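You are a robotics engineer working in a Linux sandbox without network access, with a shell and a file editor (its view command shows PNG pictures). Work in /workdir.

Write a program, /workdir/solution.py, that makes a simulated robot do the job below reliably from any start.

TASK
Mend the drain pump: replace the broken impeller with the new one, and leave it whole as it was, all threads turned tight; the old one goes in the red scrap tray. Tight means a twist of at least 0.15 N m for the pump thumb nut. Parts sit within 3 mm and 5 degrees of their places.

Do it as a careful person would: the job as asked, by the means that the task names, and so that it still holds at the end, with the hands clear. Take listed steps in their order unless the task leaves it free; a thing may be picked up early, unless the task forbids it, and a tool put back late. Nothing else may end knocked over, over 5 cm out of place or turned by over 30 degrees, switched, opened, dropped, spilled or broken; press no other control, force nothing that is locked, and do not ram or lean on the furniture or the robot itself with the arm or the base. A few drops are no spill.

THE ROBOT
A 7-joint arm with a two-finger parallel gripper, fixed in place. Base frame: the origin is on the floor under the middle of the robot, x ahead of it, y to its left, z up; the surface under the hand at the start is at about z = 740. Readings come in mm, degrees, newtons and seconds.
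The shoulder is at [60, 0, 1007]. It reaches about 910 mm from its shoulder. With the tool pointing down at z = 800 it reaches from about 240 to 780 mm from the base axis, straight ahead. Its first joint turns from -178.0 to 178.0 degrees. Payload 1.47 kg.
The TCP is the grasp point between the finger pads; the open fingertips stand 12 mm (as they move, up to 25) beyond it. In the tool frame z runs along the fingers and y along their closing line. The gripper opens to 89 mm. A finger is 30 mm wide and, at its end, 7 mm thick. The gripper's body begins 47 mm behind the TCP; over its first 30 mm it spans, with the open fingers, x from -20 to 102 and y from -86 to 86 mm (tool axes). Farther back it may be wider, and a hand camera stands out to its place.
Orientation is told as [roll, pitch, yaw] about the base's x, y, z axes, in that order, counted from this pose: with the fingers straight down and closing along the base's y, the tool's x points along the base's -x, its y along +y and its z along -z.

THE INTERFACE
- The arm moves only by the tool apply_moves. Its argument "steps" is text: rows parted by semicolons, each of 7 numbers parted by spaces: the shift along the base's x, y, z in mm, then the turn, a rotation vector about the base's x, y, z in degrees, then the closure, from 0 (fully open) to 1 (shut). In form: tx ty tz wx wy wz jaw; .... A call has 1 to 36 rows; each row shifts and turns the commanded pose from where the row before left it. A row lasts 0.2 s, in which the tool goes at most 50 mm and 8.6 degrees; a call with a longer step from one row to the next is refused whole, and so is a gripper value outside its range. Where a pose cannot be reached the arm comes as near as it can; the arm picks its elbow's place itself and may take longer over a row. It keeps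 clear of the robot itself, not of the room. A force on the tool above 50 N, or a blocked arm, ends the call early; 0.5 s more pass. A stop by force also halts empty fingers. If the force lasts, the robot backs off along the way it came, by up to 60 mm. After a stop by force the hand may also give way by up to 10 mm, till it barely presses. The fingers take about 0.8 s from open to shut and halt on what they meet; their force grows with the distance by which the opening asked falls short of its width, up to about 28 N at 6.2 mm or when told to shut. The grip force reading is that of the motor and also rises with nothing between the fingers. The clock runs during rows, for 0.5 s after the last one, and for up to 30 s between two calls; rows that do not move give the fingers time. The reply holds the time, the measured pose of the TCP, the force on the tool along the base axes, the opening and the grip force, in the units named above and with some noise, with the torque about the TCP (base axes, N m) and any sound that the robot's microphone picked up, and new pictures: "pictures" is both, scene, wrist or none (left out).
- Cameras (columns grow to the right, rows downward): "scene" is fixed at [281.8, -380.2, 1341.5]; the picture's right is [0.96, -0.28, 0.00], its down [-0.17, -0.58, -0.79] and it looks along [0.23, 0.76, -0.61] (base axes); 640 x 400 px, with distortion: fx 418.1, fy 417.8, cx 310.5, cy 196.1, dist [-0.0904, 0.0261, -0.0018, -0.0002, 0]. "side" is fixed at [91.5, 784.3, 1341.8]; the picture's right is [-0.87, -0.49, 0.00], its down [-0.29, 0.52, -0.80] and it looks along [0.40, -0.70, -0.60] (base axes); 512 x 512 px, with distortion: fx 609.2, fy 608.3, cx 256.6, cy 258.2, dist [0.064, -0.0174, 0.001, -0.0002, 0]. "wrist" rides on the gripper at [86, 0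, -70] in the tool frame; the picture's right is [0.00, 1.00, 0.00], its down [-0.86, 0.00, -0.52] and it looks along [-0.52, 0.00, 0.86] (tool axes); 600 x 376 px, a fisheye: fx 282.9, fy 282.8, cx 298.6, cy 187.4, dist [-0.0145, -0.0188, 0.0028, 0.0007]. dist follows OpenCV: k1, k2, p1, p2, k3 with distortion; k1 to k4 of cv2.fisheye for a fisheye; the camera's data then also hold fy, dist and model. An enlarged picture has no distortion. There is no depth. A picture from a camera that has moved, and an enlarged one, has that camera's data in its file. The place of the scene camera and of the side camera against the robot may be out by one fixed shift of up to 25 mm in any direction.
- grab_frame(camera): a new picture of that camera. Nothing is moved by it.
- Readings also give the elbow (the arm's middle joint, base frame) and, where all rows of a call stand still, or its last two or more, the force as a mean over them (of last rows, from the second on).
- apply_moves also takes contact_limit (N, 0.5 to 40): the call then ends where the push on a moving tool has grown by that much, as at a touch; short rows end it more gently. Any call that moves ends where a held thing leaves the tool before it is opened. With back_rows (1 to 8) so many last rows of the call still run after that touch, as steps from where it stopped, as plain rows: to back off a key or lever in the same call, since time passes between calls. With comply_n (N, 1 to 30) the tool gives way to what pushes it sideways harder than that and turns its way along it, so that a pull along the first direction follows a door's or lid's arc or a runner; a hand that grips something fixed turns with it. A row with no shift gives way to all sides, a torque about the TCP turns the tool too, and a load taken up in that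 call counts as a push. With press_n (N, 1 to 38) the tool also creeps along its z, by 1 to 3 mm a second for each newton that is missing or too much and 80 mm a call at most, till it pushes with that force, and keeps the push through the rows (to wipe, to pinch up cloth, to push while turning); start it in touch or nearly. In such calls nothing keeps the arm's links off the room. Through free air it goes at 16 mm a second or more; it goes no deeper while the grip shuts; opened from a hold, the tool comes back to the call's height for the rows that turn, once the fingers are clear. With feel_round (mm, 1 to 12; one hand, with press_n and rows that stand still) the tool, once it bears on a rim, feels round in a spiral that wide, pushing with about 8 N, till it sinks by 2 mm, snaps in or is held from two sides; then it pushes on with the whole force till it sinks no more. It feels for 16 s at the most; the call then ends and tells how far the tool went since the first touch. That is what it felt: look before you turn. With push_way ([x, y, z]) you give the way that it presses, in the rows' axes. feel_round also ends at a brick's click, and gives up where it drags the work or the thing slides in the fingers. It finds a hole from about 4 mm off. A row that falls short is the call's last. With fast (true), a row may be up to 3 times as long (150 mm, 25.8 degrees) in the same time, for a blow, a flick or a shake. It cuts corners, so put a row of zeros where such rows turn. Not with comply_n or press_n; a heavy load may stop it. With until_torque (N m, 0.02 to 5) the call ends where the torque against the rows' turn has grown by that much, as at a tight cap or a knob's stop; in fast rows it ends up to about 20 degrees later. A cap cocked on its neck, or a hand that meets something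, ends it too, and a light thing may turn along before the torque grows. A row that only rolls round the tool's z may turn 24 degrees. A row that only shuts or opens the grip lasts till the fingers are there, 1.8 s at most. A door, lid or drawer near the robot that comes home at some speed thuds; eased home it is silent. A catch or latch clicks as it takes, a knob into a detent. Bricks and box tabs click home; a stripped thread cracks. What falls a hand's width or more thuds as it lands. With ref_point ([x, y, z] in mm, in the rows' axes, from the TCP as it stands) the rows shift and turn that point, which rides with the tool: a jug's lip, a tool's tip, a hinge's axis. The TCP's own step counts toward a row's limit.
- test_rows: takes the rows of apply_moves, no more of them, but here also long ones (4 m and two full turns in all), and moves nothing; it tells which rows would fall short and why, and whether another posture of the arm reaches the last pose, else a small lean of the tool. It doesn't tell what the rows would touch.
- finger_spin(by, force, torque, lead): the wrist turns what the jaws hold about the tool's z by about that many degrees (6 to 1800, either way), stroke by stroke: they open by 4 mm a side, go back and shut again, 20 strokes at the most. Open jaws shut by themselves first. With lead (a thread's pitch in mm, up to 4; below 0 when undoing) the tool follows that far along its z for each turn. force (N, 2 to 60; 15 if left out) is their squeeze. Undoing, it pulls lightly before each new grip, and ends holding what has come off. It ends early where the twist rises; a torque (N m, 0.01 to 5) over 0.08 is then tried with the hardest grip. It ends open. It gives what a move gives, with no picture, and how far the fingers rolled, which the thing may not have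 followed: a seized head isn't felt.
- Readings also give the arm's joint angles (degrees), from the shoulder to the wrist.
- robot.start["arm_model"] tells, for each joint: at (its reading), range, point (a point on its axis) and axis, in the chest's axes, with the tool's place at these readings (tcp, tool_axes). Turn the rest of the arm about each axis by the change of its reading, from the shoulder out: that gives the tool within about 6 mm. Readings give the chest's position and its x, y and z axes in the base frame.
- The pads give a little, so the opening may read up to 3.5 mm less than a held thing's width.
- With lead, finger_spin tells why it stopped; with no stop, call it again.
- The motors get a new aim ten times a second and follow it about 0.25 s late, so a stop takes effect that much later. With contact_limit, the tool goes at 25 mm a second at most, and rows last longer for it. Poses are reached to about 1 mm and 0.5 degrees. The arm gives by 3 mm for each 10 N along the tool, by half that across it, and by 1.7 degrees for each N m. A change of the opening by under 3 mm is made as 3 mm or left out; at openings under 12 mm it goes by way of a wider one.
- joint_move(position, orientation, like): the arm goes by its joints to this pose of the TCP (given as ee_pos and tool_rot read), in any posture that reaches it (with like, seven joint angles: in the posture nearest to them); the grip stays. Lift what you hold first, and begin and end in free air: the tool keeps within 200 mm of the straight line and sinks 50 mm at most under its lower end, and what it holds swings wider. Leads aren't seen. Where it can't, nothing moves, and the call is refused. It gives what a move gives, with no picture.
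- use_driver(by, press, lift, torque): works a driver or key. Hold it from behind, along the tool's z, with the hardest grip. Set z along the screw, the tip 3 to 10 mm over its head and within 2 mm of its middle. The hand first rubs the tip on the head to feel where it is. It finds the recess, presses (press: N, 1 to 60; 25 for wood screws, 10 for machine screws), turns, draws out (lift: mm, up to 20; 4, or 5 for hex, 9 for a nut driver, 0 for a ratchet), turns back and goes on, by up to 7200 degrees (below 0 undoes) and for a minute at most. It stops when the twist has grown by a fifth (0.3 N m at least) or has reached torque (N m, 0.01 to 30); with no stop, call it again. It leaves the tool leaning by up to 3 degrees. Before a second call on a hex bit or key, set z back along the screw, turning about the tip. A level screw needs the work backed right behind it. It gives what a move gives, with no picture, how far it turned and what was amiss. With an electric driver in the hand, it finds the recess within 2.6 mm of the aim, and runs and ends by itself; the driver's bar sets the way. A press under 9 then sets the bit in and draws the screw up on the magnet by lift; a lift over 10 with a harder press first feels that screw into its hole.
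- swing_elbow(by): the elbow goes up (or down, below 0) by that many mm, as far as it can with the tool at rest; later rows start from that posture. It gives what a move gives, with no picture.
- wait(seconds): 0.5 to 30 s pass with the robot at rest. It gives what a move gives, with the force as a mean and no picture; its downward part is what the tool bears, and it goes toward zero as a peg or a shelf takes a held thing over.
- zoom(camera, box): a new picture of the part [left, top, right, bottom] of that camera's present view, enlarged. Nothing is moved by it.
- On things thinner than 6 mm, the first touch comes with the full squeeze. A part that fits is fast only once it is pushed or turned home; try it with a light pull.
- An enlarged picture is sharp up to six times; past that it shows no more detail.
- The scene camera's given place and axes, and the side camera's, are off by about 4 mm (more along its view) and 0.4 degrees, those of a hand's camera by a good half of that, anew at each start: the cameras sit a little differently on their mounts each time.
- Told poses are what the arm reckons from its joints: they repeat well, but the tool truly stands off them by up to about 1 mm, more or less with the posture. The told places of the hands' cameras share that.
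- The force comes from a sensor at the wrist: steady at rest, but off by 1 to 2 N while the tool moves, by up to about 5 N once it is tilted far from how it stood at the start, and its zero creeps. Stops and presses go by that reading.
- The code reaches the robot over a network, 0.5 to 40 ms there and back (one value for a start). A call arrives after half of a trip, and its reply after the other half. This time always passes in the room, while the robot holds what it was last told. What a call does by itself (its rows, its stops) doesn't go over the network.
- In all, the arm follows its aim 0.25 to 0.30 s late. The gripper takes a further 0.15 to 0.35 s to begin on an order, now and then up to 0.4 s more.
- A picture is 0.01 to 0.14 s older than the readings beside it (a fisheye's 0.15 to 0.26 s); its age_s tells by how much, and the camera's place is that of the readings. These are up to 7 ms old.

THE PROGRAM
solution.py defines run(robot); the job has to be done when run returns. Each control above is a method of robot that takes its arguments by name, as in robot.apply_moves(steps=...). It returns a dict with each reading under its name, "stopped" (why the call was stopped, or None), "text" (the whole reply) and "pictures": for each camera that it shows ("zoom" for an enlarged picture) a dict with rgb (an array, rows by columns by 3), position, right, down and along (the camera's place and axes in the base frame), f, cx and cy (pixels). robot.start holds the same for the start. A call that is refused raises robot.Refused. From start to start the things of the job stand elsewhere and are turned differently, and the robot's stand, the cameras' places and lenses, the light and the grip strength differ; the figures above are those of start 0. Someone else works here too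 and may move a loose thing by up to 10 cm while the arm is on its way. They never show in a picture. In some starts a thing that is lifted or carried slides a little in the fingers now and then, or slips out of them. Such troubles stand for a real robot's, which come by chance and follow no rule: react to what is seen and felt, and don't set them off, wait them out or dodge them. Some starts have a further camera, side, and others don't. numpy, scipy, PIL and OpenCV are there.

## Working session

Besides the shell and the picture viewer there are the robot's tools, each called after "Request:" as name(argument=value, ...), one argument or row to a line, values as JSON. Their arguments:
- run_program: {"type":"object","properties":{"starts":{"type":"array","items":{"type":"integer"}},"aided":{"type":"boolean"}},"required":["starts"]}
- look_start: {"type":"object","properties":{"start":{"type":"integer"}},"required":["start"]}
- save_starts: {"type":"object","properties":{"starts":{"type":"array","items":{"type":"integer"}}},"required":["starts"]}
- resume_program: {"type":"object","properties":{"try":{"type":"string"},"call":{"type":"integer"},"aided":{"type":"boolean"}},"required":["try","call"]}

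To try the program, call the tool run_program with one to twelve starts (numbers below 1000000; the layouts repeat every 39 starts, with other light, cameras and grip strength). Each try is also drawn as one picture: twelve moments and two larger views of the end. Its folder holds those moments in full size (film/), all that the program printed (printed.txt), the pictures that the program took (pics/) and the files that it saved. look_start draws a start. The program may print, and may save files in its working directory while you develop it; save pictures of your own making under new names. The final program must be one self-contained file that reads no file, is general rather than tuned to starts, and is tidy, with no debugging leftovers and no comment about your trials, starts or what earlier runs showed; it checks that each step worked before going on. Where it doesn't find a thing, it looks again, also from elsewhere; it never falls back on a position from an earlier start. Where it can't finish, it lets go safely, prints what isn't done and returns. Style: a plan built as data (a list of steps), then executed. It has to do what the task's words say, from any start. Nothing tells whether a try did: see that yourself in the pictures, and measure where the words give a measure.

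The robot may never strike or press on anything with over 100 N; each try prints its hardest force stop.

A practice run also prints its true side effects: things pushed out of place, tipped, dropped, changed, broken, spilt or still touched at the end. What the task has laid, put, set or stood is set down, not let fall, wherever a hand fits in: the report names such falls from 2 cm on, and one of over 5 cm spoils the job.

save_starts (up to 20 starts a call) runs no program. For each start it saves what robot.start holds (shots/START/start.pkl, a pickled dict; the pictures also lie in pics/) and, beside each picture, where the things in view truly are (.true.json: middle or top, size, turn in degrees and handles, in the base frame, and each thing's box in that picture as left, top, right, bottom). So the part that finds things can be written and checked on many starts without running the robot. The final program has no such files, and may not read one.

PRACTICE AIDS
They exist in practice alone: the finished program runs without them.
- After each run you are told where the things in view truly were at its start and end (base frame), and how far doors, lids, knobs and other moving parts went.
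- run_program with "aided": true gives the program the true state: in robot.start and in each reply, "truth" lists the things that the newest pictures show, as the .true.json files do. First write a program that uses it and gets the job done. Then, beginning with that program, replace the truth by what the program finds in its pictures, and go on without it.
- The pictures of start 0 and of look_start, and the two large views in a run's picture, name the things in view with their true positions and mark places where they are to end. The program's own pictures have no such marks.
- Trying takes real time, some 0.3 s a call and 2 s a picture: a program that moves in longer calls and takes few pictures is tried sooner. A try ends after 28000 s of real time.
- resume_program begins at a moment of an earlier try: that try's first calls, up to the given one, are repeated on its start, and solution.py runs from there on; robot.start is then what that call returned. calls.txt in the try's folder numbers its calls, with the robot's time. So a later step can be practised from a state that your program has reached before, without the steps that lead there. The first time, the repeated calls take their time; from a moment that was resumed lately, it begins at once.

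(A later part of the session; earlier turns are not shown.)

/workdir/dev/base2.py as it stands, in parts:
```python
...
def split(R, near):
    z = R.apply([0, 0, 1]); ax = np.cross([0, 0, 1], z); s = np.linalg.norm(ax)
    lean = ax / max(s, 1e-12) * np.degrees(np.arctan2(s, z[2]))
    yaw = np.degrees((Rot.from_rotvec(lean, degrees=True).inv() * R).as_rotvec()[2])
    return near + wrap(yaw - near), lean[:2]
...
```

```bash
cd /workdir && cat > dev/brief.py <<'E'
import sys,re
L=open(sys.argv[1]+'/log.txt').read().split('\n')
a=sys.argv[2]; b=sys.argv[3] if len(sys.argv)>3 else 'zzzz'
nth=int(sys.argv[4]) if len(sys.argv)>4 else 1
on=False
for l in L:
    if not on and a in l:
        nth-=1
        if nth==0: on=True; print(l[:200]); continue
    if on:
        if b in l: break
        l=re.sub(r"j \[[-0-9, ]*, (-?\d+), [-0-9]+, [-0-9]+, [-0-9]+, (-?\d+)\]",r"j\1/\2",l)
        l=l.replace(', ',' ').replace('-0.0','0').replace('0.0 ','0 ').replace("{'contact_limit': ","cl").replace("the force on the tool changed by as much","touch")
        print(l[:190])
E
python3 dev/brief.py runs/019_start40 "put_on ['new imp" "put_on ['cover"
```

```text
# put_on ['new impeller']
# pick ['new impeller']
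    search n=6 [629.72 555.41 744.82] 47.08 [-0.  0.] score 0.70
    search n=6 [891.6  773.66 741.97] 33.97 [-0.  0.] score 0.47
    search n=6 [561.98 245.2  741.19] 57.8 [-0.  0.] score 0.31
    search n=6 [552.22 382.19 741.78] 76.1 [-0.  0.] score 0.36
    search n=6 [557.87 307.75 741.42] 69.96 [-0.  0.] score 0.40
# look_near ['new impeller']
  t447.2 3x [0 0 103.9 0 0 0.0] j0.65  -> [681.0 147.2 908.0] [0.1 0.6 -39.6] F [0.2 -0.1 -0.1] T [0.01 0.03 0.01] op 31.4 j26/-118 
  t450.8 15x [-50.1 414.0 2.0 27.4 -3.1 -93.7] j0.65  -> [630.5 560.3 910.3] [-0.2 21.8 -135.6] F [0.27 -0.19 03] T [0.05 02 0.01] op 31.4 j9/2 
  PIC v024 zoom mot(590,324,797 y-86 t0) hou(641,-89,756 y-86 t0) cov(522,20,757 y-86 t0) new(627,560,755 y49 t0) nut(545,162,750 y-23 t0) nut(473,199,750 y-17 t0) bro(680,149,755 y-40 t0)
    search n=6 [627.87 558.74 744.81] 48.98 [-0.  0.] score 0.87
  t452.1 1x [0 0 0 0 0 0.0] j0.65  -> [630.5 560.2 910.3] [-0.2 21.8 -135.5] F [0.15 -0.22 -0.42] T [0.06 0.01 0.02] op 31.4 j9/2 
  t453.6 5x [-4.3 -1.8 -100.9 -0.7 0.6 0.1] j0.65  -> [626.2 558.6 809.9] [-0.2 21.3 -135.5] F [0.25 -0.1 -0.41] T [0.05 0.03 0.02] op 31.4 j9/4 
  PIC v025 zoom mot(590,324,797 y-86 t0) hou(641,-89,756 y-86 t0) cov(522,20,757 y-86 t0) new(627,560,755 y49 t0) nut(545,162,750 y-23 t0) nut(473,199,750 y-17 t0) bro(680,149,755 y-40 t0)
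    search n=6 [628.26 559.1  745.73] 49.07 [-0.  0.] score 0.98
    fit n=6 views=2 [628.09 558.95 745.41] 49.08 score 0.91
  t455.1 2x [0.5 0.1 -5.6 -0.1 0 0.1] j0.65  -> [626.8 558.4 803.4] [-0.2 20.8 -135.5] F [0.1 -0.3 0.1] T [0.03 0.04 0.02] op 31.4 j9/4 
  t456.9 6x [0.2 0 -15.3 0 -0.1 0.0] j0.65 cl5.0} -> [626.3 558.6 788.4] [-0.2 20.8 -135.5] F [0 -0.4 0.3] T [0.04 0.01 0.02] op 31.4 j8/4 
  t458.2 1x [0 0 0 0 0 0.0] j1.00  -> [626.3 558.6 788.3] [-0.2 20.8 -135.5] F [0.11 -0.37 0.21] T [0.04 0.04 0.03] op 14.4 j8/4 
  t459.4 3x [0 0 0 0 0 0.0] j1.00  -> [626.3 558.6 788.4] [-0.2 20.8 -135.5] F [0.12 -0.37 0.22] T [0.04 0.04 0.02] op 14.4 j8/4 
    GRIP [ 13.84   0.   -40.72] -175.46 [  0.19 -20.8 ] None
# set_down []
  t461.6 4x [0 0 128.3 0.2 -0.2 0.0] j1.00  -> [627.0 558.2 916.9] [-0.2 21.0 -135.5] F [0 -0.4 -0.3] T [0.06 0.01 0.02] op 14.4 j9/2 
  t464.2 6x [-154.2 -133.7 0 -0.2 0.4 1.2] j1.00  -> [472.2 425.0 917.3] [0 20.9 -134.1] F [0.3 -0.2 -0.4] T [0.03 0.04 0.03] op 14.4 j13/4 
  t465.8 5x [0 0 -105.7 0 0 0.0] j1.00  -> [472.8 424.9 811.8] [0 20.9 -134.1] F [0.47 -0.2 -0.62] T [0.06 0.02 0.03] op 14.4 j9/9 
# measure_grip []
  PIC v026 zoom mot(590,324,797 y-86 t0) hou(641,-89,756 y-86 t0) cov(522,20,757 y-86 t0) new(473,427,779 y51 t0) nut(545,162,750 y-23 t0) nut(473,199,750 y-17 t0) bro(680,149,755 y-40 t0)
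    search n=6 [473.89 425.36 768.26] -134.26 [ 14.82 -14.3 ] score 1.00
    search n=6 [473.41 424.8  764.8 ] -134.35 [ 15.8  -15.25] score 0.97
    GRIP [ 14.51   0.47 -41.06] -175.62 [  0.09 -21.11] True
  t470.6 17x [-0.1 0.5 -32.7 0.2 -0.2 0.1] j1.00 cl3.5} -> [473.1 425.8 784.2] [0 20.9 -134.1] F [0.3 -0.6 0.3] T [0.05 0.05 0.03] op 14.4 j7/10 ['stopped in row 17: touch ']
# release ['new impeller']
  t471.8 1x [0 0 0 0 0 0.0] j0.65  -> [473.2 425.8 784.2] [0 20.9 -134.1] F [0.36 -0.41 03] T [0.04 0.04 0.03] op 31.4 j7/10 
  t474.4 6x [0 0 26.0 0 0 0.0] j0.65 cl8.0} -> [472.4 424.5 809.3] [0 20.9 -134.1] F [0.1 -0.4 -0.3] T [0.05 0.01 0.02] op 31.4 j9/9 
    -> set_down True
# pick ['new impeller']
# look_near ['new impeller']
  t475.9 5x [1.4 1.2 100 -6.5 6.2 -0.1] j0.65  -> [474.1 425.7 909.8] [-0.1 11.9 -134.2] F [0.16 -0.18 0.23] T [02 0.05 0.01] op 31.4 j14/4 
  PIC v027 zoom mot(590,324,797 y-86 t0) hou(641,-89,756 y-86 t0) cov(522,20,757 y-86 t0) new(473,427,751 y51 t0) nut(545,162,750 y-23 t0) nut(473,199,750 y-17 t0) bro(680,149,755 y-40 t0)
    search n=6 [474.68 426.83 741.77] 50.56 [-0.  0.] score 0.78
  t477.5 1x [0 0 0 0 0 0.0] j0.65  -> [474.1 425.7 909.6] [-0.1 11.9 -134.2] F [0.24 0.01 05] T [01 0.03 0.02] op 31.4 j14/4 
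  t479.1 5x [0.5 0.7 -108.1 -8.9 8.0 4.7] j0.65  -> [474.5 426.5 801.1] [-0.1 -0.1 -129.2] F [0.49 0.21 -0.27] T [0 0.03 0.0] op 31.4 j13/1 
  PIC v028 zoom mot(590,324,797 y-86 t0) hou(641,-89,756 y-86 t0) cov(522,20,757 y-86 t0) new(473,427,751 y51 t0) nut(545,162,750 y-23 t0) nut(473,199,750 y-17 t0) bro(680,149,755 y-40 t0)
    search n=6 [474.43 426.65 740.43] 50.69 [-0.  0.] score 0.97
    fit n=6 views=2 [474.41 426.56 740.34] 50.66 score 0.88
  t480.4 2x [-0.2 -0.2 -7.2 0 0 0.0] j0.65  -> [473.9 426.2 793.6] [-0.1 0 -129.2] F [0.7 -0.2 0.1] T [0.02 0.1 0.0] op 31.4 j12/1 
  t482.2 6x [0.1 0.1 -15.2 0 0 0] j0.65 cl5.0} -> [474.1 426.3 778.7] [-0.1 -0.1 -129.2] F [0.3 0.3 0.0] T [05 0.05 0.0] op 31.4 j12/1 
  t483.6 1x [0 0 0 0 0 0.0] j1.00  -> [474.1 426.3 778.7] [-0.1 0 -129.2] F [0.27 0.23 0.06] T [06 0.05 0.0] op 14.7 j12/1 
  t484.7 3x [0 0 0 0 0 0.0] j1.00  -> [474.0 426.3 778.7] [-0.1 0 -129.2] F [0.32 0.24 0.13] T [04 0.04 0.0] op 14.7 j12/1 
    GRIP [ -0.46   0.   -38.36] 179.86 [ 0.1 -0. ] None
# set_on ['new impeller']
  t486.2 4x [0 0 137.7 0 0 0.0] j1.00  -> [474.3 426.5 917.4] [-0.1 0 -129.2] F [0.5 0.1 -0.2] T [04 0.08 0.0] op 14.7 j14/0 
  t488.0 6x [115.7 -104.5 0 0.1 0 -46.7] j1.00  -> [589.8 322.3 916.8] [0 0.1 -175.9] F [0.1 0.1 -0.1] T [0 0.03 0.0] op 14.7 j3/28 
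  t489.4 4x [0 0 -46.4 0 0 0.0] j1.00  -> [590.2 321.6 870.0] [0 0 -175.8] F [0.46 0.18 -0.33] T [01 0.07 01] op 14.7 j3/28 
# measure_grip []
  PIC v029 zoom mot(590,324,797 y-86 t0) hou(641,-89,756 y-86 t0) cov(522,20,757 y-86 t0) new(590,322,842 y10 t0) nut(545,162,750 y-23 t0) nut(473,199,750 y-17 t0) bro(680,149,755 y-40 t0)
    search n=6 [591.22 321.1  830.54] -170.49 [ 0.03 -0.14] score 0.95
    search n=6 [588.34 320.52 825.92] -169.91 [01 -0.14] score 0.74
    GRIP [ -0.98   0.57 -39.46] -174.84 [0.08 0.15] True
# measure_pump []
  PIC v030 zoom mot(590,324,797 y-86 t0) hou(641,-89,756 y-86 t0) cov(522,20,757 y-86 t0) new(590,322,842 y10 t0) nut(545,162,750 y-23 t0) nut(473,199,750 y-17 t0) bro(680,149,755 y-40 t0)
    fit n=10 views=1 [591.35 323.32 740.11] -86.12 score 0.83
    PUMP [591.35 323.32 740.11] -86.12 True 
  t491.4 2x [0.4 2.0 -7.6 0 0.1 -5.4] j1.00  -> [590.6 323.6 862.5] [-0.1 0.1 178.7] F [0.2 0.1 0.0] T [03 0.03 0.0] op 14.7 j2/34 
# measure_grip []
  PIC v031 zoom mot(590,324,797 y-86 t0) hou(641,-89,756 y-86 t0) cov(522,20,757 y-86 t0) new(590,324,834 y4 t0) nut(545,162,750 y-23 t0) nut(473,199,750 y-17 t0) bro(680,149,755 y-40 t0)
    search n=6 [591.59 323.   822.85] 178.25 [0.11 0.11] score 0.96
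    search n=6 [588.83 322.82 818.04] 179.24 [ 0.09 -0.57] score 0.74
    GRIP [ -0.94   0.65 -39.65] -175.28 [ 0.07 07] True
# measure_pump []
  PIC v032 zoom mot(590,324,797 y-86 t0) hou(641,-89,756 y-86 t0) cov(522,20,757 y-86 t0) new(590,324,834 y4 t0) nut(545,162,750 y-23 t0) nut(473,199,750 y-17 t0) bro(680,149,755 y-40 t0)
    fit n=10 views=1 [591.39 323.25 740.06] -86.18 score 0.84
    PUMP [591.39 323.25 740.06] -86.18 True 
  t493.3 2x [-0.1 0.1 0.2 0 -0.2 0.4] j1.00  -> [590.5 323.6 862.5] [-0.1 0.1 179.2] F [0.1 0.2 0.1] T [04 0.03 0.01] op 14.7 j2/33 
  t496.7 13x [0 0 -18.0 0 0 0.0] j1.00 cl5.0} -> [591.3 323.6 848.8] [-0.1 0.1 179.2] F [0.4 0.3 0.8] T [06 0.08 01] op 14.7 j2/33 ['stopped in row 13: touch ']
    -> set_on True
  t497.5 1x [0.1 0.1 -1.5 0 0 0.0] j1.00  -> [591.3 323.7 848.7] [-0.1 0.1 179.2] F [0.1 0 2.3] T [03 0.09 01] op 14.7 j2/33 
  t498.2 1x [0 0 -1.5 0 0 0.0] j1.00  -> [591.4 323.7 848.7] [-0.1 0 179.2] F [-1.3 -0.8 5.5] T [07 0.15 01] op 14.7 j2/33 
  t499.0 1x [-0.3 -0.2 -1.5 0 0 0.0] j1.00  -> [591.4 323.7 848.7] [-0.1 0.1 179.2] F [-2.1 -1.3 6.9] T [08 0.16 0.0] op 14.7 j2/33 
  t499.8 1x [-0.4 -0.3 -1.5 0 0 0.0] j1.00  -> [591.2 323.7 848.6] [-0.2 0.3 179.2] F [-1.1 -1.5 8.9] T [-0.1 0.14 0.0] op 14.7 j2/33 
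  t500.5 1x [-0.2 -0.3 -1.5 0 0 0.0] j1.00  -> [591.3 323.7 848.6] [-0.2 0.2 179.3] F [-2.4 -1.2 10.5] T [-0.12 0.2 01] op 14.7 j2/33 
  t501.3 1x [-0.5 -0.2 -1.5 0 0 0.0] j1.00  -> [591.1 323.7 848.6] [-0.3 0.5 179.2] F [-1.1 -1.3 12.3] T [-0.1 0.15 01] op 14.7 j2/33 
  t502.1 1x [-0.2 -0.3 -1.5 0 0 0.0] j1.00  -> [591.1 323.7 848.6] [-0.3 0.5 179.2] F [-1.7 -1.4 13.8] T [-0.14 0.16 01] op 14.7 j2/33 
  t502.8 1x [-0.3 -0.3 -1.5 0 0 0.0] j1.00  -> [591.2 323.7 848.5] [-0.3 0.5 179.2] F [-3.2 -2.4 16.8] T [-0.16 0.2 01] op 14.7 j2/33 
  t503.6 1x [-0.6 -0.5 -1.5 0 0 0.0] j1.00  -> [591.1 323.7 848.5] [-0.4 0.7 179.2] F [-2.0 -1.5 17.3] T [-0.13 0.16 01] op 14.7 j2/33 
  t504.4 1x [-0.4 -0.3 -1.5 0 0 0.0] j1.00  -> [591.0 323.6 848.5] [-0.5 0.8 179.2] F [-1.8 -1.1 19.3] T [-0.12 0.13 0.0] op 14.7 j2/33 
  t505.1 1x [-0.4 -0.2 -1.5 0 0 0.0] j1.00  -> [591.0 323.6 848.4] [-0.5 0.9 179.2] F [-2.6 -1.6 20.8] T [-0.12 0.14 01] op 14.7 j2/33 
  t505.9 1x [-0.5 -0.3 -1.5 0 0 0.0] j1.00  -> [590.9 323.5 848.4] [-0.6 1.0 179.3] F [-2.4 -1.3 22.6] T [-0.11 0.17 0.0] op 14.7 j2/33 
  t506.7 1x [-0.5 -0.3 -1.5 0 0 0.0] j1.00  -> [591.0 323.5 848.3] [-0.7 1.1 179.3] F [-3.1 -2.0 24.1] T [09 0.18 0.0] op 14.7 j2/33 
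  t507.4 1x [-0.6 -0.4 -1.5 0 0 0.0] j1.00  -> [590.3 323.3 847.3] [-0.7 1.2 179.3] F [-2.3 -1.0 24.0] T [-0.1 0.12 0.0] op 14.7 j2/33 ['heard: snap']
  t509.2 6x [4.7 2.9 19.4 0 0 0.0] j1.00  -> [590.7 323.5 847.3] [-0.2 0.2 179.2] F [-0.1 -0.2 2.8] T [0.04 0.05 0.01] op 14.7 j2/33 
# release ['new impeller']
  t510.4 1x [0 0 0 0 0 0.0] j0.65  -> [590.6 323.2 846.8] [-0.2 0.2 179.2] F [0.28 -0.23 1.21] T [0.01 0.03 0.01] op 30.4 j2/33 
  t512.1 6x [0 0 26.0 0 0 0.0] j0.65 cl8.0} -> [590.6 323.4 872.5] [-0.2 0.2 179.2] F [0.3 0.1 -0.1] T [02 0.04 0.0] op 30.4 j3/33 
# put_on ['housing']
# pick ['housing']
# look_near ['housing']
  t513.0 1x [0 0 34.9 0 0 0.0] j0.65  -> [590.6 323.3 907.8] [-0.3 0.2 179.2] F [0.3 -0.1 0.1] T [0.01 0.06 0.0] op 30.4 j3/33 
  t516.2 13x [63.7 -413.3 2.0 -1.1 -11.9 -7.7] j0.65  -> [654.1 -90.5 909.5] [-0.2 11.9 171.4] F [0.37 -0.5 01] T [01 0.06 01] op 30.4 j-9/-3 
  PIC v033 zoom mot(590,324,797 y-86 t0) hou(641,-89,756 y-86 t0) cov(522,20,757 y-86 t0) new(590,324,819 y5 t0) nut(545,162,750 y-23 t0) nut(473,199,750 y-17 t0) bro(680,149,755 y-40 t0)
    search n=5 [653.9  -89.47 740.57] -86.32 [-0.  0.] score 0.95
  t519.4 1x [0 0 0 0 0 0.0] j0.17  -> [654.1 -90.3 909.5] [-0.2 11.9 171.4] F [0.23 01 03] T [0 0.05 0.0] op 73.9 j-9/-3 
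  t520.9 5x [-0.1 0.6 -1.9 5.3 11.3 -34.5] j0.17  -> [654.6 -90.4 907.4] [0.3 0.3 136.6] F [0.3 0 0.1] T [0 0.05 0.0] op 73.9 j-14/31 
  t522.5 5x [0 0 -102.1 0 0 0.0] j0.17  -> [654.7 -89.8 805.6] [0.2 -0.1 136.7] F [0.59 0 -0.13] T [03 0.03 0.01] op 73.9 j-12/29 
  PIC v034 zoom mot(590,324,797 y-86 t0) hou(641,-89,756 y-86 t0) cov(522,20,757 y-86 t0) new(590,324,819 y5 t0) nut(545,162,750 y-23 t0) nut(473,199,750 y-17 t0) bro(680,149,755 y-40 t0)
    search n=5 [654.25 -90.05 740.43] -86.41 [-0.  0.] score 0.99
    fit n=5 views=2 [653.82 -89.54 739.91] -86.43 score 0.95
  t524.1 2x [-0.3 0 -6.6 0 -0.1 -0.1] j0.17  -> [654.7 -89.3 798.5] [0.2 -0.1 136.7] F [0.1 0.2 0.4] T [03 0.01 0.0] op 73.9 j-12/29 
  t526.0 7x [-0.2 -0.1 -19.8 0 -0.1 0] j0.17 cl5.0} -> [654.4 -89.7 779.5] [0.2 -0.1 136.7] F [0.4 -0.1 0.2] T [0 0.05 0.0] op 73.9 j-12/29 
  t527.9 1x [0 0 0 0 0 0.0] j1.00  -> [654.1 -89.8 780.0] [0 -0.1 136.7] F [0.35 0.01 1.28] T [0.06 0.11 01] op 57.9 j-12/28 
  t529.1 3x [0 0 0 0 0 0.0] j1.00  -> [654.1 -89.7 780.0] [0 -0.1 136.8] F [0.8 -0.12 2.58] T [0.07 0.1 01] op 57.9 j-12/28 
    GRIP [  0.24   0.   -40.09] 136.77 [-0.   0.1] None
# set_on ['housing']
  t530.6 4x [0 0 138.0 0 0 0.0] j1.00  -> [654.6 -89.7 917.2] [-0.1 -0.1 136.8] F [0.2 -0.1 -0.3] T [0.01 0.03 0.0] op 57.9 j-13/30 
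  t533.5 11x [-62.3 412.6 0 0.1 0 0.4] j1.00  -> [591.2 323.4 917.2] [-0.1 -0.2 136.8] F [0.5 0 -0.5] T [01 0.06 0.01] op 57.9 j-2/74 
  t534.7 3x [0 0 -36.3 0 0 0.0] j1.00  -> [591.3 322.7 880.5] [0 -0.1 137.2] F [0.71 0.2 -0.75] T [04 0.06 0.0] op 57.9 j-2/73 
# measure_grip []
  PIC v035 zoom mot(590,324,797 y-86 t0) hou(578,323,857 y-85 t0) cov(522,20,757 y-86 t0) new(590,324,819 y5 t0) nut(545,162,750 y-23 t0) nut(473,199,750 y-17 t0) bro(680,149,755 y-40 t0)
    search n=5 [591.25 322.47 841.13] 137.6 [0.05 0.03] score 0.97
    search n=5 [590.57 323.46 836.26] 130.67 [2.21 1.96] score 0.56
    GRIP [ -0.19   0.2  -39.37] 137.18 [02  0.14] True
# measure_pump []
  PIC v036 zoom mot(590,324,797 y-86 t0) hou(578,323,857 y-85 t0) cov(522,20,757 y-86 t0) new(590,324,819 y5 t0) nut(545,162,750 y-23 t0) nut(473,199,750 y-17 t0) bro(680,149,755 y-40 t0)
    fit n=16 views=1 [591.32 323.43 740.08] -86.3 score 0.79
    PUMP [591.32 323.43 740.08] -86.3 True 
  t536.9 2x [-0.1 0.7 -9.5 0 0 -0.6] j1.00  -> [590.8 323.7 871.5] [-0.1 -0.1 136.7] F [0.3 0 -0.2] T [0 0.05 0.0] op 57.9 j-2/74 
# measure_grip []
  PIC v037 zoom mot(590,324,797 y-86 t0) hou(578,324,848 y-86 t0) cov(522,20,757 y-86 t0) new(590,324,819 y5 t0) nut(545,162,750 y-23 t0) nut(473,199,750 y-17 t0) bro(680,149,755 y-40 t0)
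    search n=5 [591.15 323.27 832.04] 136.71 [ 0.03 03] score 0.97
    search n=5 [590.88 323.52 831.78] 136.53 [0.24 0.12] score 0.96
    GRIP [ -0.62   0.14 -39.46] 137.19 [0.03 0.24] True
# measure_pump []
  PIC v038 zoom mot(590,324,797 y-86 t0) hou(578,324,848 y-86 t0) cov(522,20,757 y-86 t0) new(590,324,819 y5 t0) nut(545,162,750 y-23 t0) nut(473,199,750 y-17 t0) bro(680,149,755 y-40 t0)
    fit n=16 views=1 [591.39 323.29 740.07] -86.26 score 0.81
    PUMP [591.39 323.29 740.07] -86.26 True 
  t539.0 2x [-0.1 0 0.1 0.1 0.1 0] j1.00  -> [590.7 323.5 871.3] [0 -0.1 136.7] F [0.2 -0.1 -0.2] T [0.02 0.03 0.0] op 57.9 j-2/74 
  t544.4 22x [0 0 -32.0 0 0 0.0] j1.00 cl5.0} -> [591.7 323.8 841.9] [0 -0.1 136.7] F [0.1 -0.2 0.5] T [0.05 0.01 0.0] op 57.9 j-2/74 ['stopped in row 22: touch ']
    -> set_on True
# release ['housing']
  t545.5 1x [0 0 0 0 0 0.0] j0.17  -> [591.7 323.8 841.9] [0 -0.1 136.7] F [0.22 -0.11 0.26] T [0.03 0.03 0.0] op 73.9 j-2/74 
  t547.3 6x [0 0 26.0 0 0 0.0] j0.17 cl8.0} -> [591.4 323.6 867.8] [-0.1 -0.1 136.7] F [0.4 -0.1 0.0] T [0.01 0.07 0.0] op 73.9 j-2/74 
```

View /workdir/runs/019_start44/film.png

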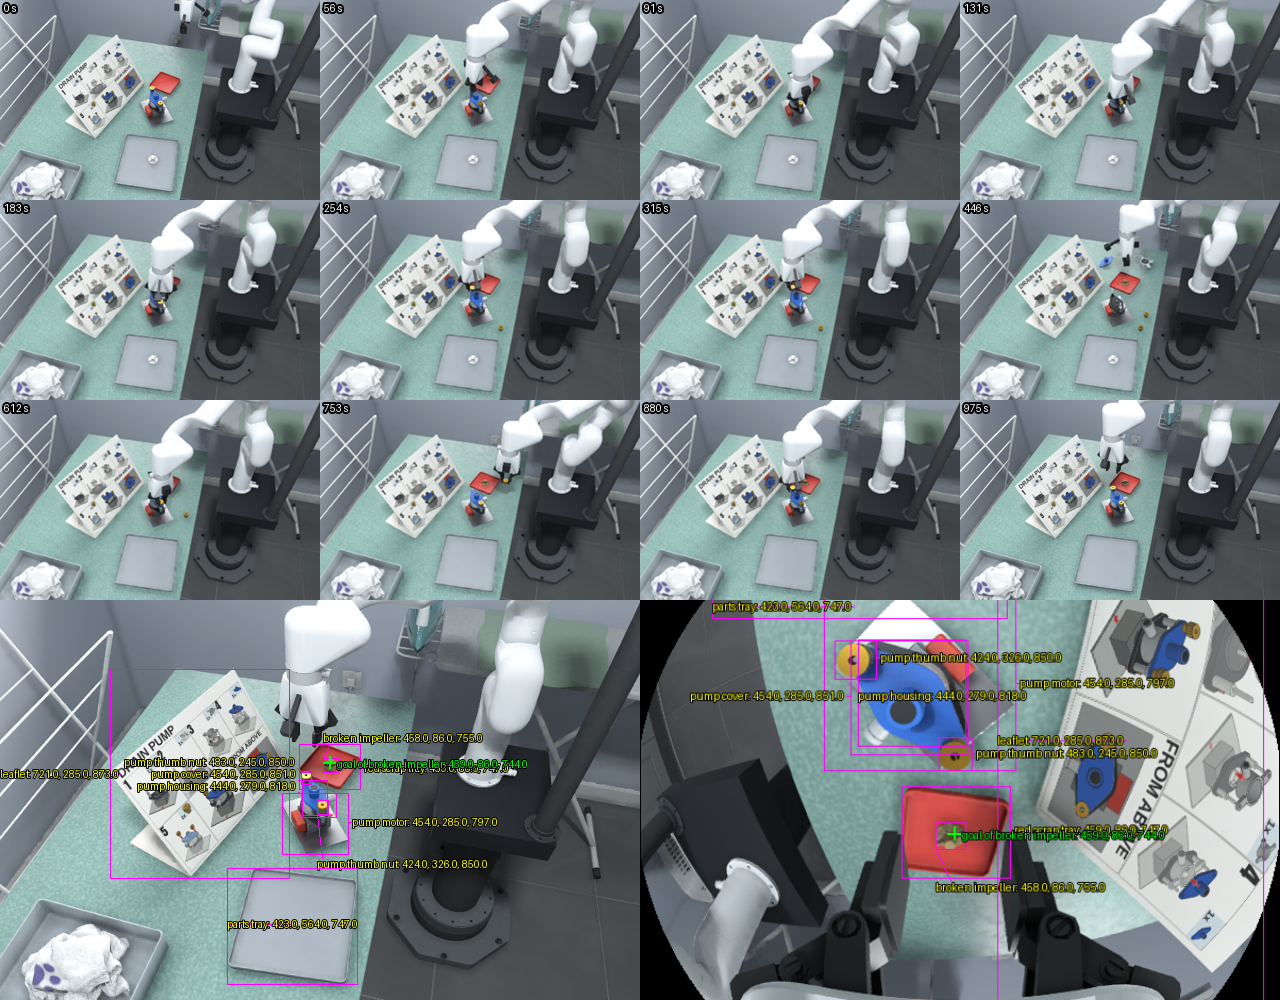

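```bash
cd /workdir && python3 dev/brief.py runs/019_start40 "set_on ['first nut" "put_on ['second" | grep -v "PIC\|^# meas\|search\|fit n" | awk 'NR<22 || NR>78'; python3 dev/brief.py runs/019_start40 "tighten ['first" | grep -v "PIC\|^# meas\|search\|fit n"
```

```text
# set_on ['first nut']
  t599.8 4x [0 0 137.9 0 0 0.0] j1.00  -> [546.0 161.5 910.9] [0.2 -0.1 -179.7] F [0.1 -0.3 -0.5] T [0.04 0.02 0.0] op 23.7 j4/19 
  t601.6 6x [42.2 212.4 0 -0.2 0 34.0] j1.00  -> [588.0 373.9 909.5] [0 -0.1 -146.1] F [0.4 -0.3 -0.6] T [0.05 0.04 01] op 23.7 j12/6 
  t602.8 3x [0 0 -11.4 0 0 0.0] j1.00  -> [588.0 373.6 898.4] [0 0 -146.1] F [0.19 0 -0.66] T [01 0.04 01] op 23.7 j12/6 
    GRIP [  0.19   0.44 -31.5 ] 179.7 [-0.24  0.09] True
    PUMP [590.63 323.46 740.1 ] -86.36 True 
  t605.9 2x [-0.7 0.4 -9.0 -0.1 0 0] j1.00  -> [587.1 374.6 890.0] [0 0 -146.1] F [0.3 -0.1 -0.6] T [0 0.04 0.0] op 23.7 j12/6 
    GRIP [  0.19   0.65 -31.1 ] 179.7 [-0.26  0.09] True
    PUMP [590.15 323.33 740.19] -86.34 True 
  t608.8 2x [-0.6 -0.1 -0.4 -0.1 0 0.0] j1.00  -> [586.7 373.8 888.8] [0 0 -146.1] F [0.4 -0.2 -0.6] T [0.03 0.05 01] op 23.7 j12/6 
  t611.7 14x [0 0 -20 0 0 0.0] j1.00 cl5.0} -> [587.0 373.8 877.7] [0 0 -146.1] F [0.6 0 0.4] T [02 0.07 0.01] op 23.7 j12/6 ['stopped in row 12: touch ']
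    -> set_on True
# release ['first nut']
  t613.1 1x [0 0 0 0 0 0.0] j0.55  -> [586.9 373.8 877.7] [0 0 -146.1] F [0.43 0.02 0.02] T [0 0.05 0.0] op 39.7 j12/6 
  t614.9 6x [0 0 26.0 0 0 0.0] j0.55 cl8.0} -> [586.6 373.8 903.8] [0 0 -146.1] F [0.4 -0.3 -0.4] T [0.04 0.06 01] op 39.7 j12/6 
# screw_down ['first nut']
  t615.7 1x [0 0 0 0 0 0.0] j0.55  -> [586.7 373.7 903.3] [0 0 -146.1] F [0.41 -0.29 -0.29] T [0.02 0.05 01] op 39.7 j12/6 
  t616.4 1x [0 0 4.3 0 0 0.0] j0.55  -> [586.8 373.8 907.5] [0 0 -146.1] F [0.3 -0.1 -0.2] T [0.01 0.04 01] op 39.7 j12/6 
  t619.8 14x [0.2 -0.7 -1.7 0.1 0.2 91.4] j0.55  -> [586.7 373.1 906.6] [-0.2 -0.1 -54.6] F [0.12 05 -0.23] T [0 0.03 01] op 39.7 j28/-80 
    PUMP [589.64 323.56 739.77] -86.56 True 
  t621.9 2x [-0.3 0.3 -8.5 0 0 0.0] j0.55  -> [586.2 373.2 898.1] [0.2 0 -54.6] F [0.2 -0.2 0.0] T [0.02 0.02 01] op 39.7 j28/-80 
  t704.6 1x [0 0 0 0 0 0.0] j1.00  -> [587.0 372.9 871.7] [0.1 0 -54.8] F [-0.22 -0.77 0.27] T [0.01 0.1 0.01] op 23.7 j26/-80 
  t705.8 3x [0 0 0 0 0 0.0] j1.00  -> [587.0 372.9 871.7] [0.1 0 -54.9] F [-0.72 -1.12 0.31] T [0.01 0.13 01] op 23.7 j26/-80 
  t706.5 1x [0 0 -0.7 0 0 0.0] j1.00  -> [587.0 372.9 871.7] [0.1 0 -54.9] F [-0.1 -0.6 2.0] T [03 0.11 0.0] op 23.7 j26/-80 
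  t708.7 8x [0 0 -0.5 0 0 -180.0] j1.00 {'until_torque': 0.1} -> [585.9 374.3 871.7] [0 -0.1 125.1] F [-1.2 -0.5 4.0] T [01 0.1 0.01] op 23.7 j-6/88 
  t710.3 1x [0 0 0 0 0 0.0] j0.63  -> [585.8 374.3 871.6] [0 -0.1 124.8] F [0.34 -0.29 0.34] T [0.06 0.05 0.0] op 32.3 j-6/88 
  t712.6 8x [0 0 0 0 0 180.0] j0.63  -> [586.2 373.4 869.8] [0.1 0 -54.4] F [0.5 -0.2 0.1] T [0.01 0.06 01] op 32.3 j26/-80 
  t713.3 1x [0 0 0.7 0 0 0.0] j0.63  -> [586.6 373.2 871.0] [0.1 -0.1 -54.5] F [0.5 -0.3 0.1] T [0.03 0.07 0.0] op 32.3 j26/-80 
  t714.5 1x [0 0 0 0 0 0.0] j1.00  -> [586.7 373.3 871.1] [0.1 -0.1 -54.5] F [0.68 -0.21 0.02] T [0.02 0.05 01] op 23.7 j26/-80 
  t715.7 3x [0 0 0 0 0 0.0] j1.00  -> [586.7 373.3 871.1] [0.1 -0.1 -54.5] F [0.97 0.03 0.09] T [0.04 0.09 0.0] op 23.7 j26/-80 
  t716.4 1x [0 0 -0.7 0 0 0.0] j1.00  -> [586.7 373.3 871.1] [0.1 -0.1 -54.5] F [0.1 -0.7 2.1] T [0.04 0.06 0.0] op 23.7 j26/-80 
  t719.0 8x [0 0 -0.5 0 0 -180.0] j1.00 {'until_torque': 0.1} -> [586.2 374.1 870.6] [0 0 125.4] F [-2.5 0.2 4.3] T [03 0.05 0.03] op 23.7 j-6/88 
  t720.8 1x [0 0 0 0 0 0.0] j0.63  -> [586.1 374.1 870.5] [0 0 125.2] F [0.22 0.22 0.33] T [0.02 0.03 0.0] op 32.3 j-6/88 
  t723.1 8x [0 0 0 0 0 180.0] j0.63  -> [587.0 373.0 868.8] [0 -0.1 -54.3] F [0.6 -0.1 0.1] T [0.01 0.07 0.0] op 32.3 j26/-80 
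  t723.9 1x [0 0 0.7 0 0 0.0] j0.63  -> [587.1 373.4 870.3] [0.1 -0.1 -54.5] F [0.5 -0.2 0.1] T [0.03 0.07 0.0] op 32.3 j26/-80 
  t725.0 1x [0 0 0 0 0 0.0] j1.00  -> [586.8 373.3 870.4] [0 -0.1 -54.5] F [07 -0.56 0.26] T [03 0.09 0.0] op 23.7 j26/-80 
  t726.2 3x [0 0 0 0 0 0.0] j1.00  -> [586.8 373.3 870.4] [0 -0.1 -54.5] F [-0.65 -0.92 0.36] T [0 0.13 0.0] op 23.7 j26/-80 
  t727.0 1x [0 0 -0.7 0 0 0.0] j1.00  -> [586.8 373.3 870.4] [0 -0.1 -54.5] F [-0.2 -0.4 1.9] T [03 0.1 0.0] op 23.7 j26/-80 
  t729.1 8x [0 0 -0.5 0 0 -180.0] j1.00 {'until_torque': 0.1} -> [586.1 374.3 870.0] [-0.1 -0.1 125.0] F [-1.0 -0.3 4.1] T [0.03 0.07 0.03] op 23.7 j-6/88 
  t730.7 1x [0 0 0 0 0 0.0] j0.63  -> [586.0 374.3 869.9] [-0.1 -0.1 124.8] F [0.45 -0.29 0.47] T [0.05 0.07 0.0] op 32.3 j-6/88 
  t732.9 8x [0 0 0 0 0 180.0] j0.63  -> [586.5 373.6 868.3] [0.2 -0.2 -54.4] F [0.3 -0.1 0.5] T [0.01 0.03 01] op 32.3 j26/-80 
  t733.7 1x [0 0 0.7 0 0 0.0] j0.63  -> [586.8 373.3 869.4] [0.1 -0.2 -54.7] F [0.2 -0.2 0.1] T [0.02 0.03 01] op 32.3 j26/-80 
  t735.0 1x [0 0 0 0 0 0.0] j1.00  -> [586.8 373.3 869.4] [0.1 -0.2 -54.7] F [-0.12 -0.34 0.28] T [0 01 01] op 23.7 j26/-80 
  t736.2 3x [0 0 0 0 0 0.0] j1.00  -> [586.8 373.3 869.4] [0.1 -0.2 -54.7] F [-0.35 -0.52 0.38] T [0.03 0.01 01] op 23.7 j26/-80 
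  t737.0 1x [0 0 -0.7 0 0 0.0] j1.00  -> [586.8 373.3 869.4] [0.1 -0.2 -54.7] F [-0.4 -0.5 2.1] T [02 0.03 0.0] op 23.7 j26/-80 
  t739.9 8x [0 0 -0.5 0 0 -180.0] j1.00 {'until_torque': 0.1} -> [586.1 374.1 869.2] [0 -0.1 125.6] F [1.4 0.6 -0.2] T [0.04 04 09] op 23.7 j-6/87 ['stopped in row 8: the torque grew by the 
# release ['first nut']
  t741.2 1x [0 0 0 0 0 0.0] j0.55  -> [586.1 374.1 869.2] [0 -0.1 125.8] F [0.57 05 0.02] T [0.04 0.06 0.0] op 39.7 j-6/87 
  t743.0 6x [0 0 26.0 0 0 0.0] j0.55 cl8.0} -> [586.0 374.1 895.5] [0 -0.1 125.8] F [0.3 -0.2 0.1] T [0.01 0.02 01] op 39.7 j-6/87 
# tighten ['first nut']
  t904.0 1x [0 0 0 0 0 0.0] j0.55  -> [593.1 274.2 894.6] [0.1 -0.1 118.2] F [0.42 -0.14 0.22] T [0.01 0.05 0.01] op 39.0 j-8/86 
  t904.7 1x [0 0 12.9 0 0 0.0] j0.55  -> [592.4 273.8 907.7] [0 -0.1 118.2] F [0.6 0.2 0.3] T [05 0.08 0.0] op 39.0 j-8/86 
  t910.1 24x [-5.8 99.6 0 0.1 -0.2 187.1] j0.55  -> [588.7 372.0 908.3] [-0.1 -0.1 -54.3] F [0.3 0.1 -0.1] T [04 0.03 0.01] op 39.0 j25/-82 
  t911.3 3x [0 0 -8.5 0 0 0.0] j0.55  -> [588.2 372.3 899.2] [-0.1 -0.1 -54.5] F [0.32 0.17 0.21] T [01 0.06 0.01] op 39.0 j25/-81 
    PUMP [588.82 323.26 739.81] -86.96 True 
  t913.1 2x [-1.2 0 -7.6 0 0 0] j0.55  -> [587.0 371.7 891.8] [-0.1 -0.1 -54.5] F [0.3 -0.1 -0.2] T [0 0.03 0.0] op 39.0 j25/-81 
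  t915.1 7x [-0.2 0.4 -20 0 0 0] j0.55 cl5.0} -> [587.2 372.4 870.9] [-0.1 -0.1 -54.5] F [0.5 -0.2 0.1] T [0.02 0.08 0.0] op 39.0 j24/-81 
  t916.5 1x [0 0 0 0 0 0.0] j1.00  -> [587.1 372.3 871.1] [-0.1 -0.1 -54.5] F [0.46 -0.25 0.31] T [0.15 06 02] op 23.7 j24/-81 
  t917.6 3x [0 0 0 0 0 0.0] j1.00  -> [587.1 372.3 871.0] [-0.1 -0.1 -54.6] F [0.37 -0.38 0.57] T [-0.16 0.21 03] op 23.7 j24/-81 
  t918.8 3x [0 0 0 0 0 -3.0] j1.00  -> [587.1 372.2 871.0] [0 -0.1 -57.1] F [-1.49 -1.95 1.13] T [07 0.18 0.11] op 23.7 j24/-78 
  t920 3x [0 0 0 0 0 -3.0] j1.00  -> [587.3 371.9 870.9] [-0.2 -0.1 -60.4] F [-1.84 -3.15 1.08] T [0.04 0.04 0.09] op 23.7 j23/-75 
  t921.1 3x [0 0 0 0 0 -3.0] j1.00  -> [586.9 372.3 870.9] [-0.1 -0.1 -63.2] F [-1.56 -3.21 0.82] T [0.04 03 0.04] op 23.7 j23/-73 
  t922.3 3x [0 0 0 0 0 -3.0] j1.00  -> [586.8 372.5 870.9] [-0.2 -0.2 -66.2] F [-2.49 -2.54 1.17] T [0.06 06 0.08] op 23.0 j22/-70 
  t923.5 3x [0 0 0 0 0 -3.0] j1.00  -> [586.7 372.6 870.8] [-0.1 -0.2 -69.1] F [-2.37 -2.88 1.35] T [-0.14 0.18 0.1] op 23.0 j22/-67 
  t924.6 3x [0 0 0 0 0 -3.0] j1.00  -> [586.7 372.7 870.8] [0 -0.1 -72.2] F [-2.36 -3.19 1.28] T [0.02 01 0.17] op 23.0 j21/-64 
  t925.8 3x [0 0 0 0 0 -3.0] j1.00  -> [586.4 372.8 870.7] [-0.2 -0.2 -74.9] F [-2.36 -2.76 1.22] T [09 0.1 0.2] op 23.0 j21/-62 
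  t927.0 3x [0 0 0 0 0 -3.0] j1.00  -> [586.4 372.9 870.7] [0 -0.1 -78.0] F [-2.24 -2.57 1.31] T [08 0.1 0.17] op 23.0 j20/-59 
  t928.1 3x [0 0 0 0 0 -3.0] j1.00  -> [586.3 373.0 870.7] [-0.1 -0.1 -81.1] F [0.16 -0.65 0.64] T [08 0.03 0.27] op 23.0 j20/-56 
# release ['first nut']
  t929.3 1x [0 0 0 0 0 0.0] j0.55  -> [587.0 372.3 871.0] [0 -0.1 -81.6] F [0.17 0.06 0.42] T [0 0.04 01] op 39.0 j20/-56 
  t931.1 6x [0 0 26.0 0 0 0.0] j0.55 cl8.0} -> [587.0 373.1 897.1] [0 -0.1 -81.6] F [0.5 0.1 0.0] T [03 0.06 0.0] op 39.0 j20/-56 
# tighten ['second nut']
  t931.8 1x [0 0 0 0 0 0.0] j0.55  -> [587.2 373.1 897.2] [-0.1 -0.1 -81.6] F [0.47 0.16 03] T [04 0.07 0.01] op 39.0 j20/-56 
  t932.8 1x [0 0 10.7 0 0 0.0] j0.55  -> [586.7 372.5 907.8] [0 -0.1 -81.6] F [0.3 0.1 0.6] T [03 0.05 01] op 39.0 j20/-56 
  t934.1 3x [4.9 -99.7 0 0.1 0 18.7] j0.55  -> [591.4 272.9 908.1] [0.3 0.1 -62.8] F [0.4 0.1 0.3] T [03 0.06 0.0] op 39.0 j23/-82 
  t935.3 3x [0 0 -8.2 0 0 0.0] j0.55  -> [591.7 272.9 899.6] [0.2 0.1 -62.8] F [0.6 0.02 0.19] T [03 0.09 0.01] op 39.0 j23/-82 
    PUMP [589.72 323.32 739.58] -86.98 True 
  t937.3 2x [0.8 0.2 -8.2 0 0 0] j0.55  -> [592.5 273.8 891.4] [0.2 0.1 -62.7] F [0.4 -0.2 0.4] T [0.02 0.05 0.0] op 39.0 j23/-82 
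  t939.3 7x [0 -0.1 -20 0 0 0] j0.55 cl5.0} -> [592.9 273.6 871.2] [0.2 0.1 -62.8] F [0.7 0.1 0.4] T [04 0.1 0.0] op 39.0 j23/-82 
  t940.4 1x [0 0 0 0 0 0.0] j1.00  -> [592.8 273.5 871.1] [0.2 0.1 -62.7] F [0.2 -0.1 0.51] T [-0.14 0.28 0.0] op 23.0 j23/-82 
  t941.6 3x [0 0 0 0 0 0.0] j1.00  -> [592.8 273.5 871.1] [0.1 0.1 -62.7] F [06 -0.26 0.75] T [0.05 07 0.0] op 23.0 j23/-82 
  t942.8 3x [0 0 0 0 0 -3.0] j1.00  -> [592.8 273.5 871.1] [0.1 0.1 -65.6] F [0.46 0.18 0.69] T [01 -0.15 0.12] op 23.0 j22/-79 
  t943.9 3x [0 0 0 0 0 -3.0] j1.00  -> [592.8 273.5 871.1] [0 0.1 -68.4] F [0.68 09 0.69] T [09 0.13 0.11] op 23.0 j22/-76 
  t945.1 3x [0 0 0 0 0 -3.0] j1.00  -> [592.8 273.5 871.1] [0 0.1 -71.5] F [0.41 0.09 0.76] T [0.04 0.02 0.24] op 23.0 j21/-74 
  t946.3 3x [0 0 0 0 0 -3.0] j1.00  -> [592.8 273.6 871.1] [0 0.1 -74.4] F [0.34 0.21 0.57] T [05 0.23 0.18] op 23.0 j21/-71 
  t947.4 3x [0 0 0 0 0 -3.0] j1.00  -> [592.8 273.7 871.0] [0 0.1 -77.4] F [0.68 0.01 0.5] T [01 0.22 0.19] op 23.0 j20/-68 
  t948.6 3x [0 0 0 0 0 -3.0] j1.00  -> [592.8 273.9 871.0] [-0.1 0.1 -80.1] F [0.76 0.11 0.59] T [08 04 0.18] op 23.7 j20/-65 
  t949.8 3x [0 0 0 0 0 -3.0] j1.00  -> [592.8 273.9 871.0] [-0.1 0.1 -83.2] F [0.6 0.18 0.65] T [0.01 0.25 0.17] op 23.7 j19/-63 
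  t950.9 3x [0 0 0 0 0 -3.0] j1.00  -> [592.9 273.4 871.0] [-0.1 0.1 -86.4] F [0.63 -0.29 0.63] T [03 0.13 0.23] op 23.7 j19/-60 
  t952.1 3x [0 0 0 0 0 -3.0] j1.00  -> [592.8 273.9 871.0] [0 0.1 -89.2] F [1.03 0.62 0.34] T [02 01 0.24] op 24.0 j18/-57 
  t953.3 3x [0 0 0 0 0 -3.0] j1.00  -> [592.8 273.3 871.0] [0.1 0.3 -92.3] F [3.1 1.07 0.57] T [04 0.19 0.15] op 24.0 j18/-54 
  t954.4 3x [0 0 0 0 0 -3.0] j1.00  -> [592.8 273.3 871.0] [0 0.3 -95.6] F [0.93 02 0.66] T [0.02 -0.1 0.06] op 24.0 j17/-51 
  t955.6 3x [0 0 0 0 0 -3.0] j1.00  -> [592.8 273.2 870.9] [0 0.3 -98.6] F [0.64 0.14 0.6] T [01 -0.12 01] op 23.7 j16/-48 
  t956.8 3x [0 0 0 0 0 -3.0] j1.00  -> [592.8 273.5 870.9] [0 0.3 -101.5] F [0.75 0.18 0.39] T [04 0.11 0.1] op 23.7 j16/-46 
  t957.9 3x [0 0 0 0 0 -3.0] j1.00  -> [592.9 273.7 870.9] [0 0.3 -104.6] F [0.83 0.2 0.47] T [04 0.09 0.13] op 23.0 j16/-43 
  t959.1 3x [0 0 0 0 0 -3.0] j1.00  -> [592.8 273.5 870.9] [0 0.3 -107.5] F [0.25 0 0.36] T [0 0.09 0.1] op 23.0 j15/-40 
  t960.2 3x [0 0 0 0 0 -3.0] j1.00  -> [592.9 273.7 870.9] [0 0.3 -110.5] F [0.71 0.07 0.22] T [-0.11 02 0.21] op 23.0 j14/-37 
  t961.4 3x [0 0 0 0 0 -3.0] j1.00  -> [593.0 273.8 870.9] [0 0.3 -113.1] F [1.0 0.21 0.19] T [06 0 0.15] op 23.7 j14/-35 
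  t962.6 3x [0 0 0 0 0 -3.0] j1.00  -> [592.8 273.4 870.9] [-0.1 0.1 -116.5] F [2.68 1.27 0.28] T [0.15 0.15 0.13] op 23.7 j13/-32 
  t963.8 3x [0 0 0 0 0 -3.0] j1.00  -> [592.7 273.2 870.8] [-0.1 0.1 -119.4] F [0.54 -0.16 0.57] T [0 0.07 0.25] op 23.7 j13/-29 
# release ['second nut']
  t964.9 1x [0 0 0 0 0 0.0] j0.55  -> [592.7 273.2 870.8] [-0.1 0.1 -119.9] F [0.53 -0.13 0.27] T [0.02 0.07 0.0] op 39.7 j13/-28 
  t966.7 6x [0 0 26.0 0 0 0.0] j0.55 cl8.0} -> [592.3 273.5 897.7] [-0.1 0.1 -119.9] F [0.6 0.1 0.2] T [03 0.09 0.0] op 39.7 j13/-29 
  t967.9 3x [0 0 92.9 0 0 0.0] j0.55  -> [592.4 273.8 989.8] [-0.1 0.1 -119.9] F [0.2 0 0.2] T [01 0.03 0.0] op 39.7 j14/-29 
```

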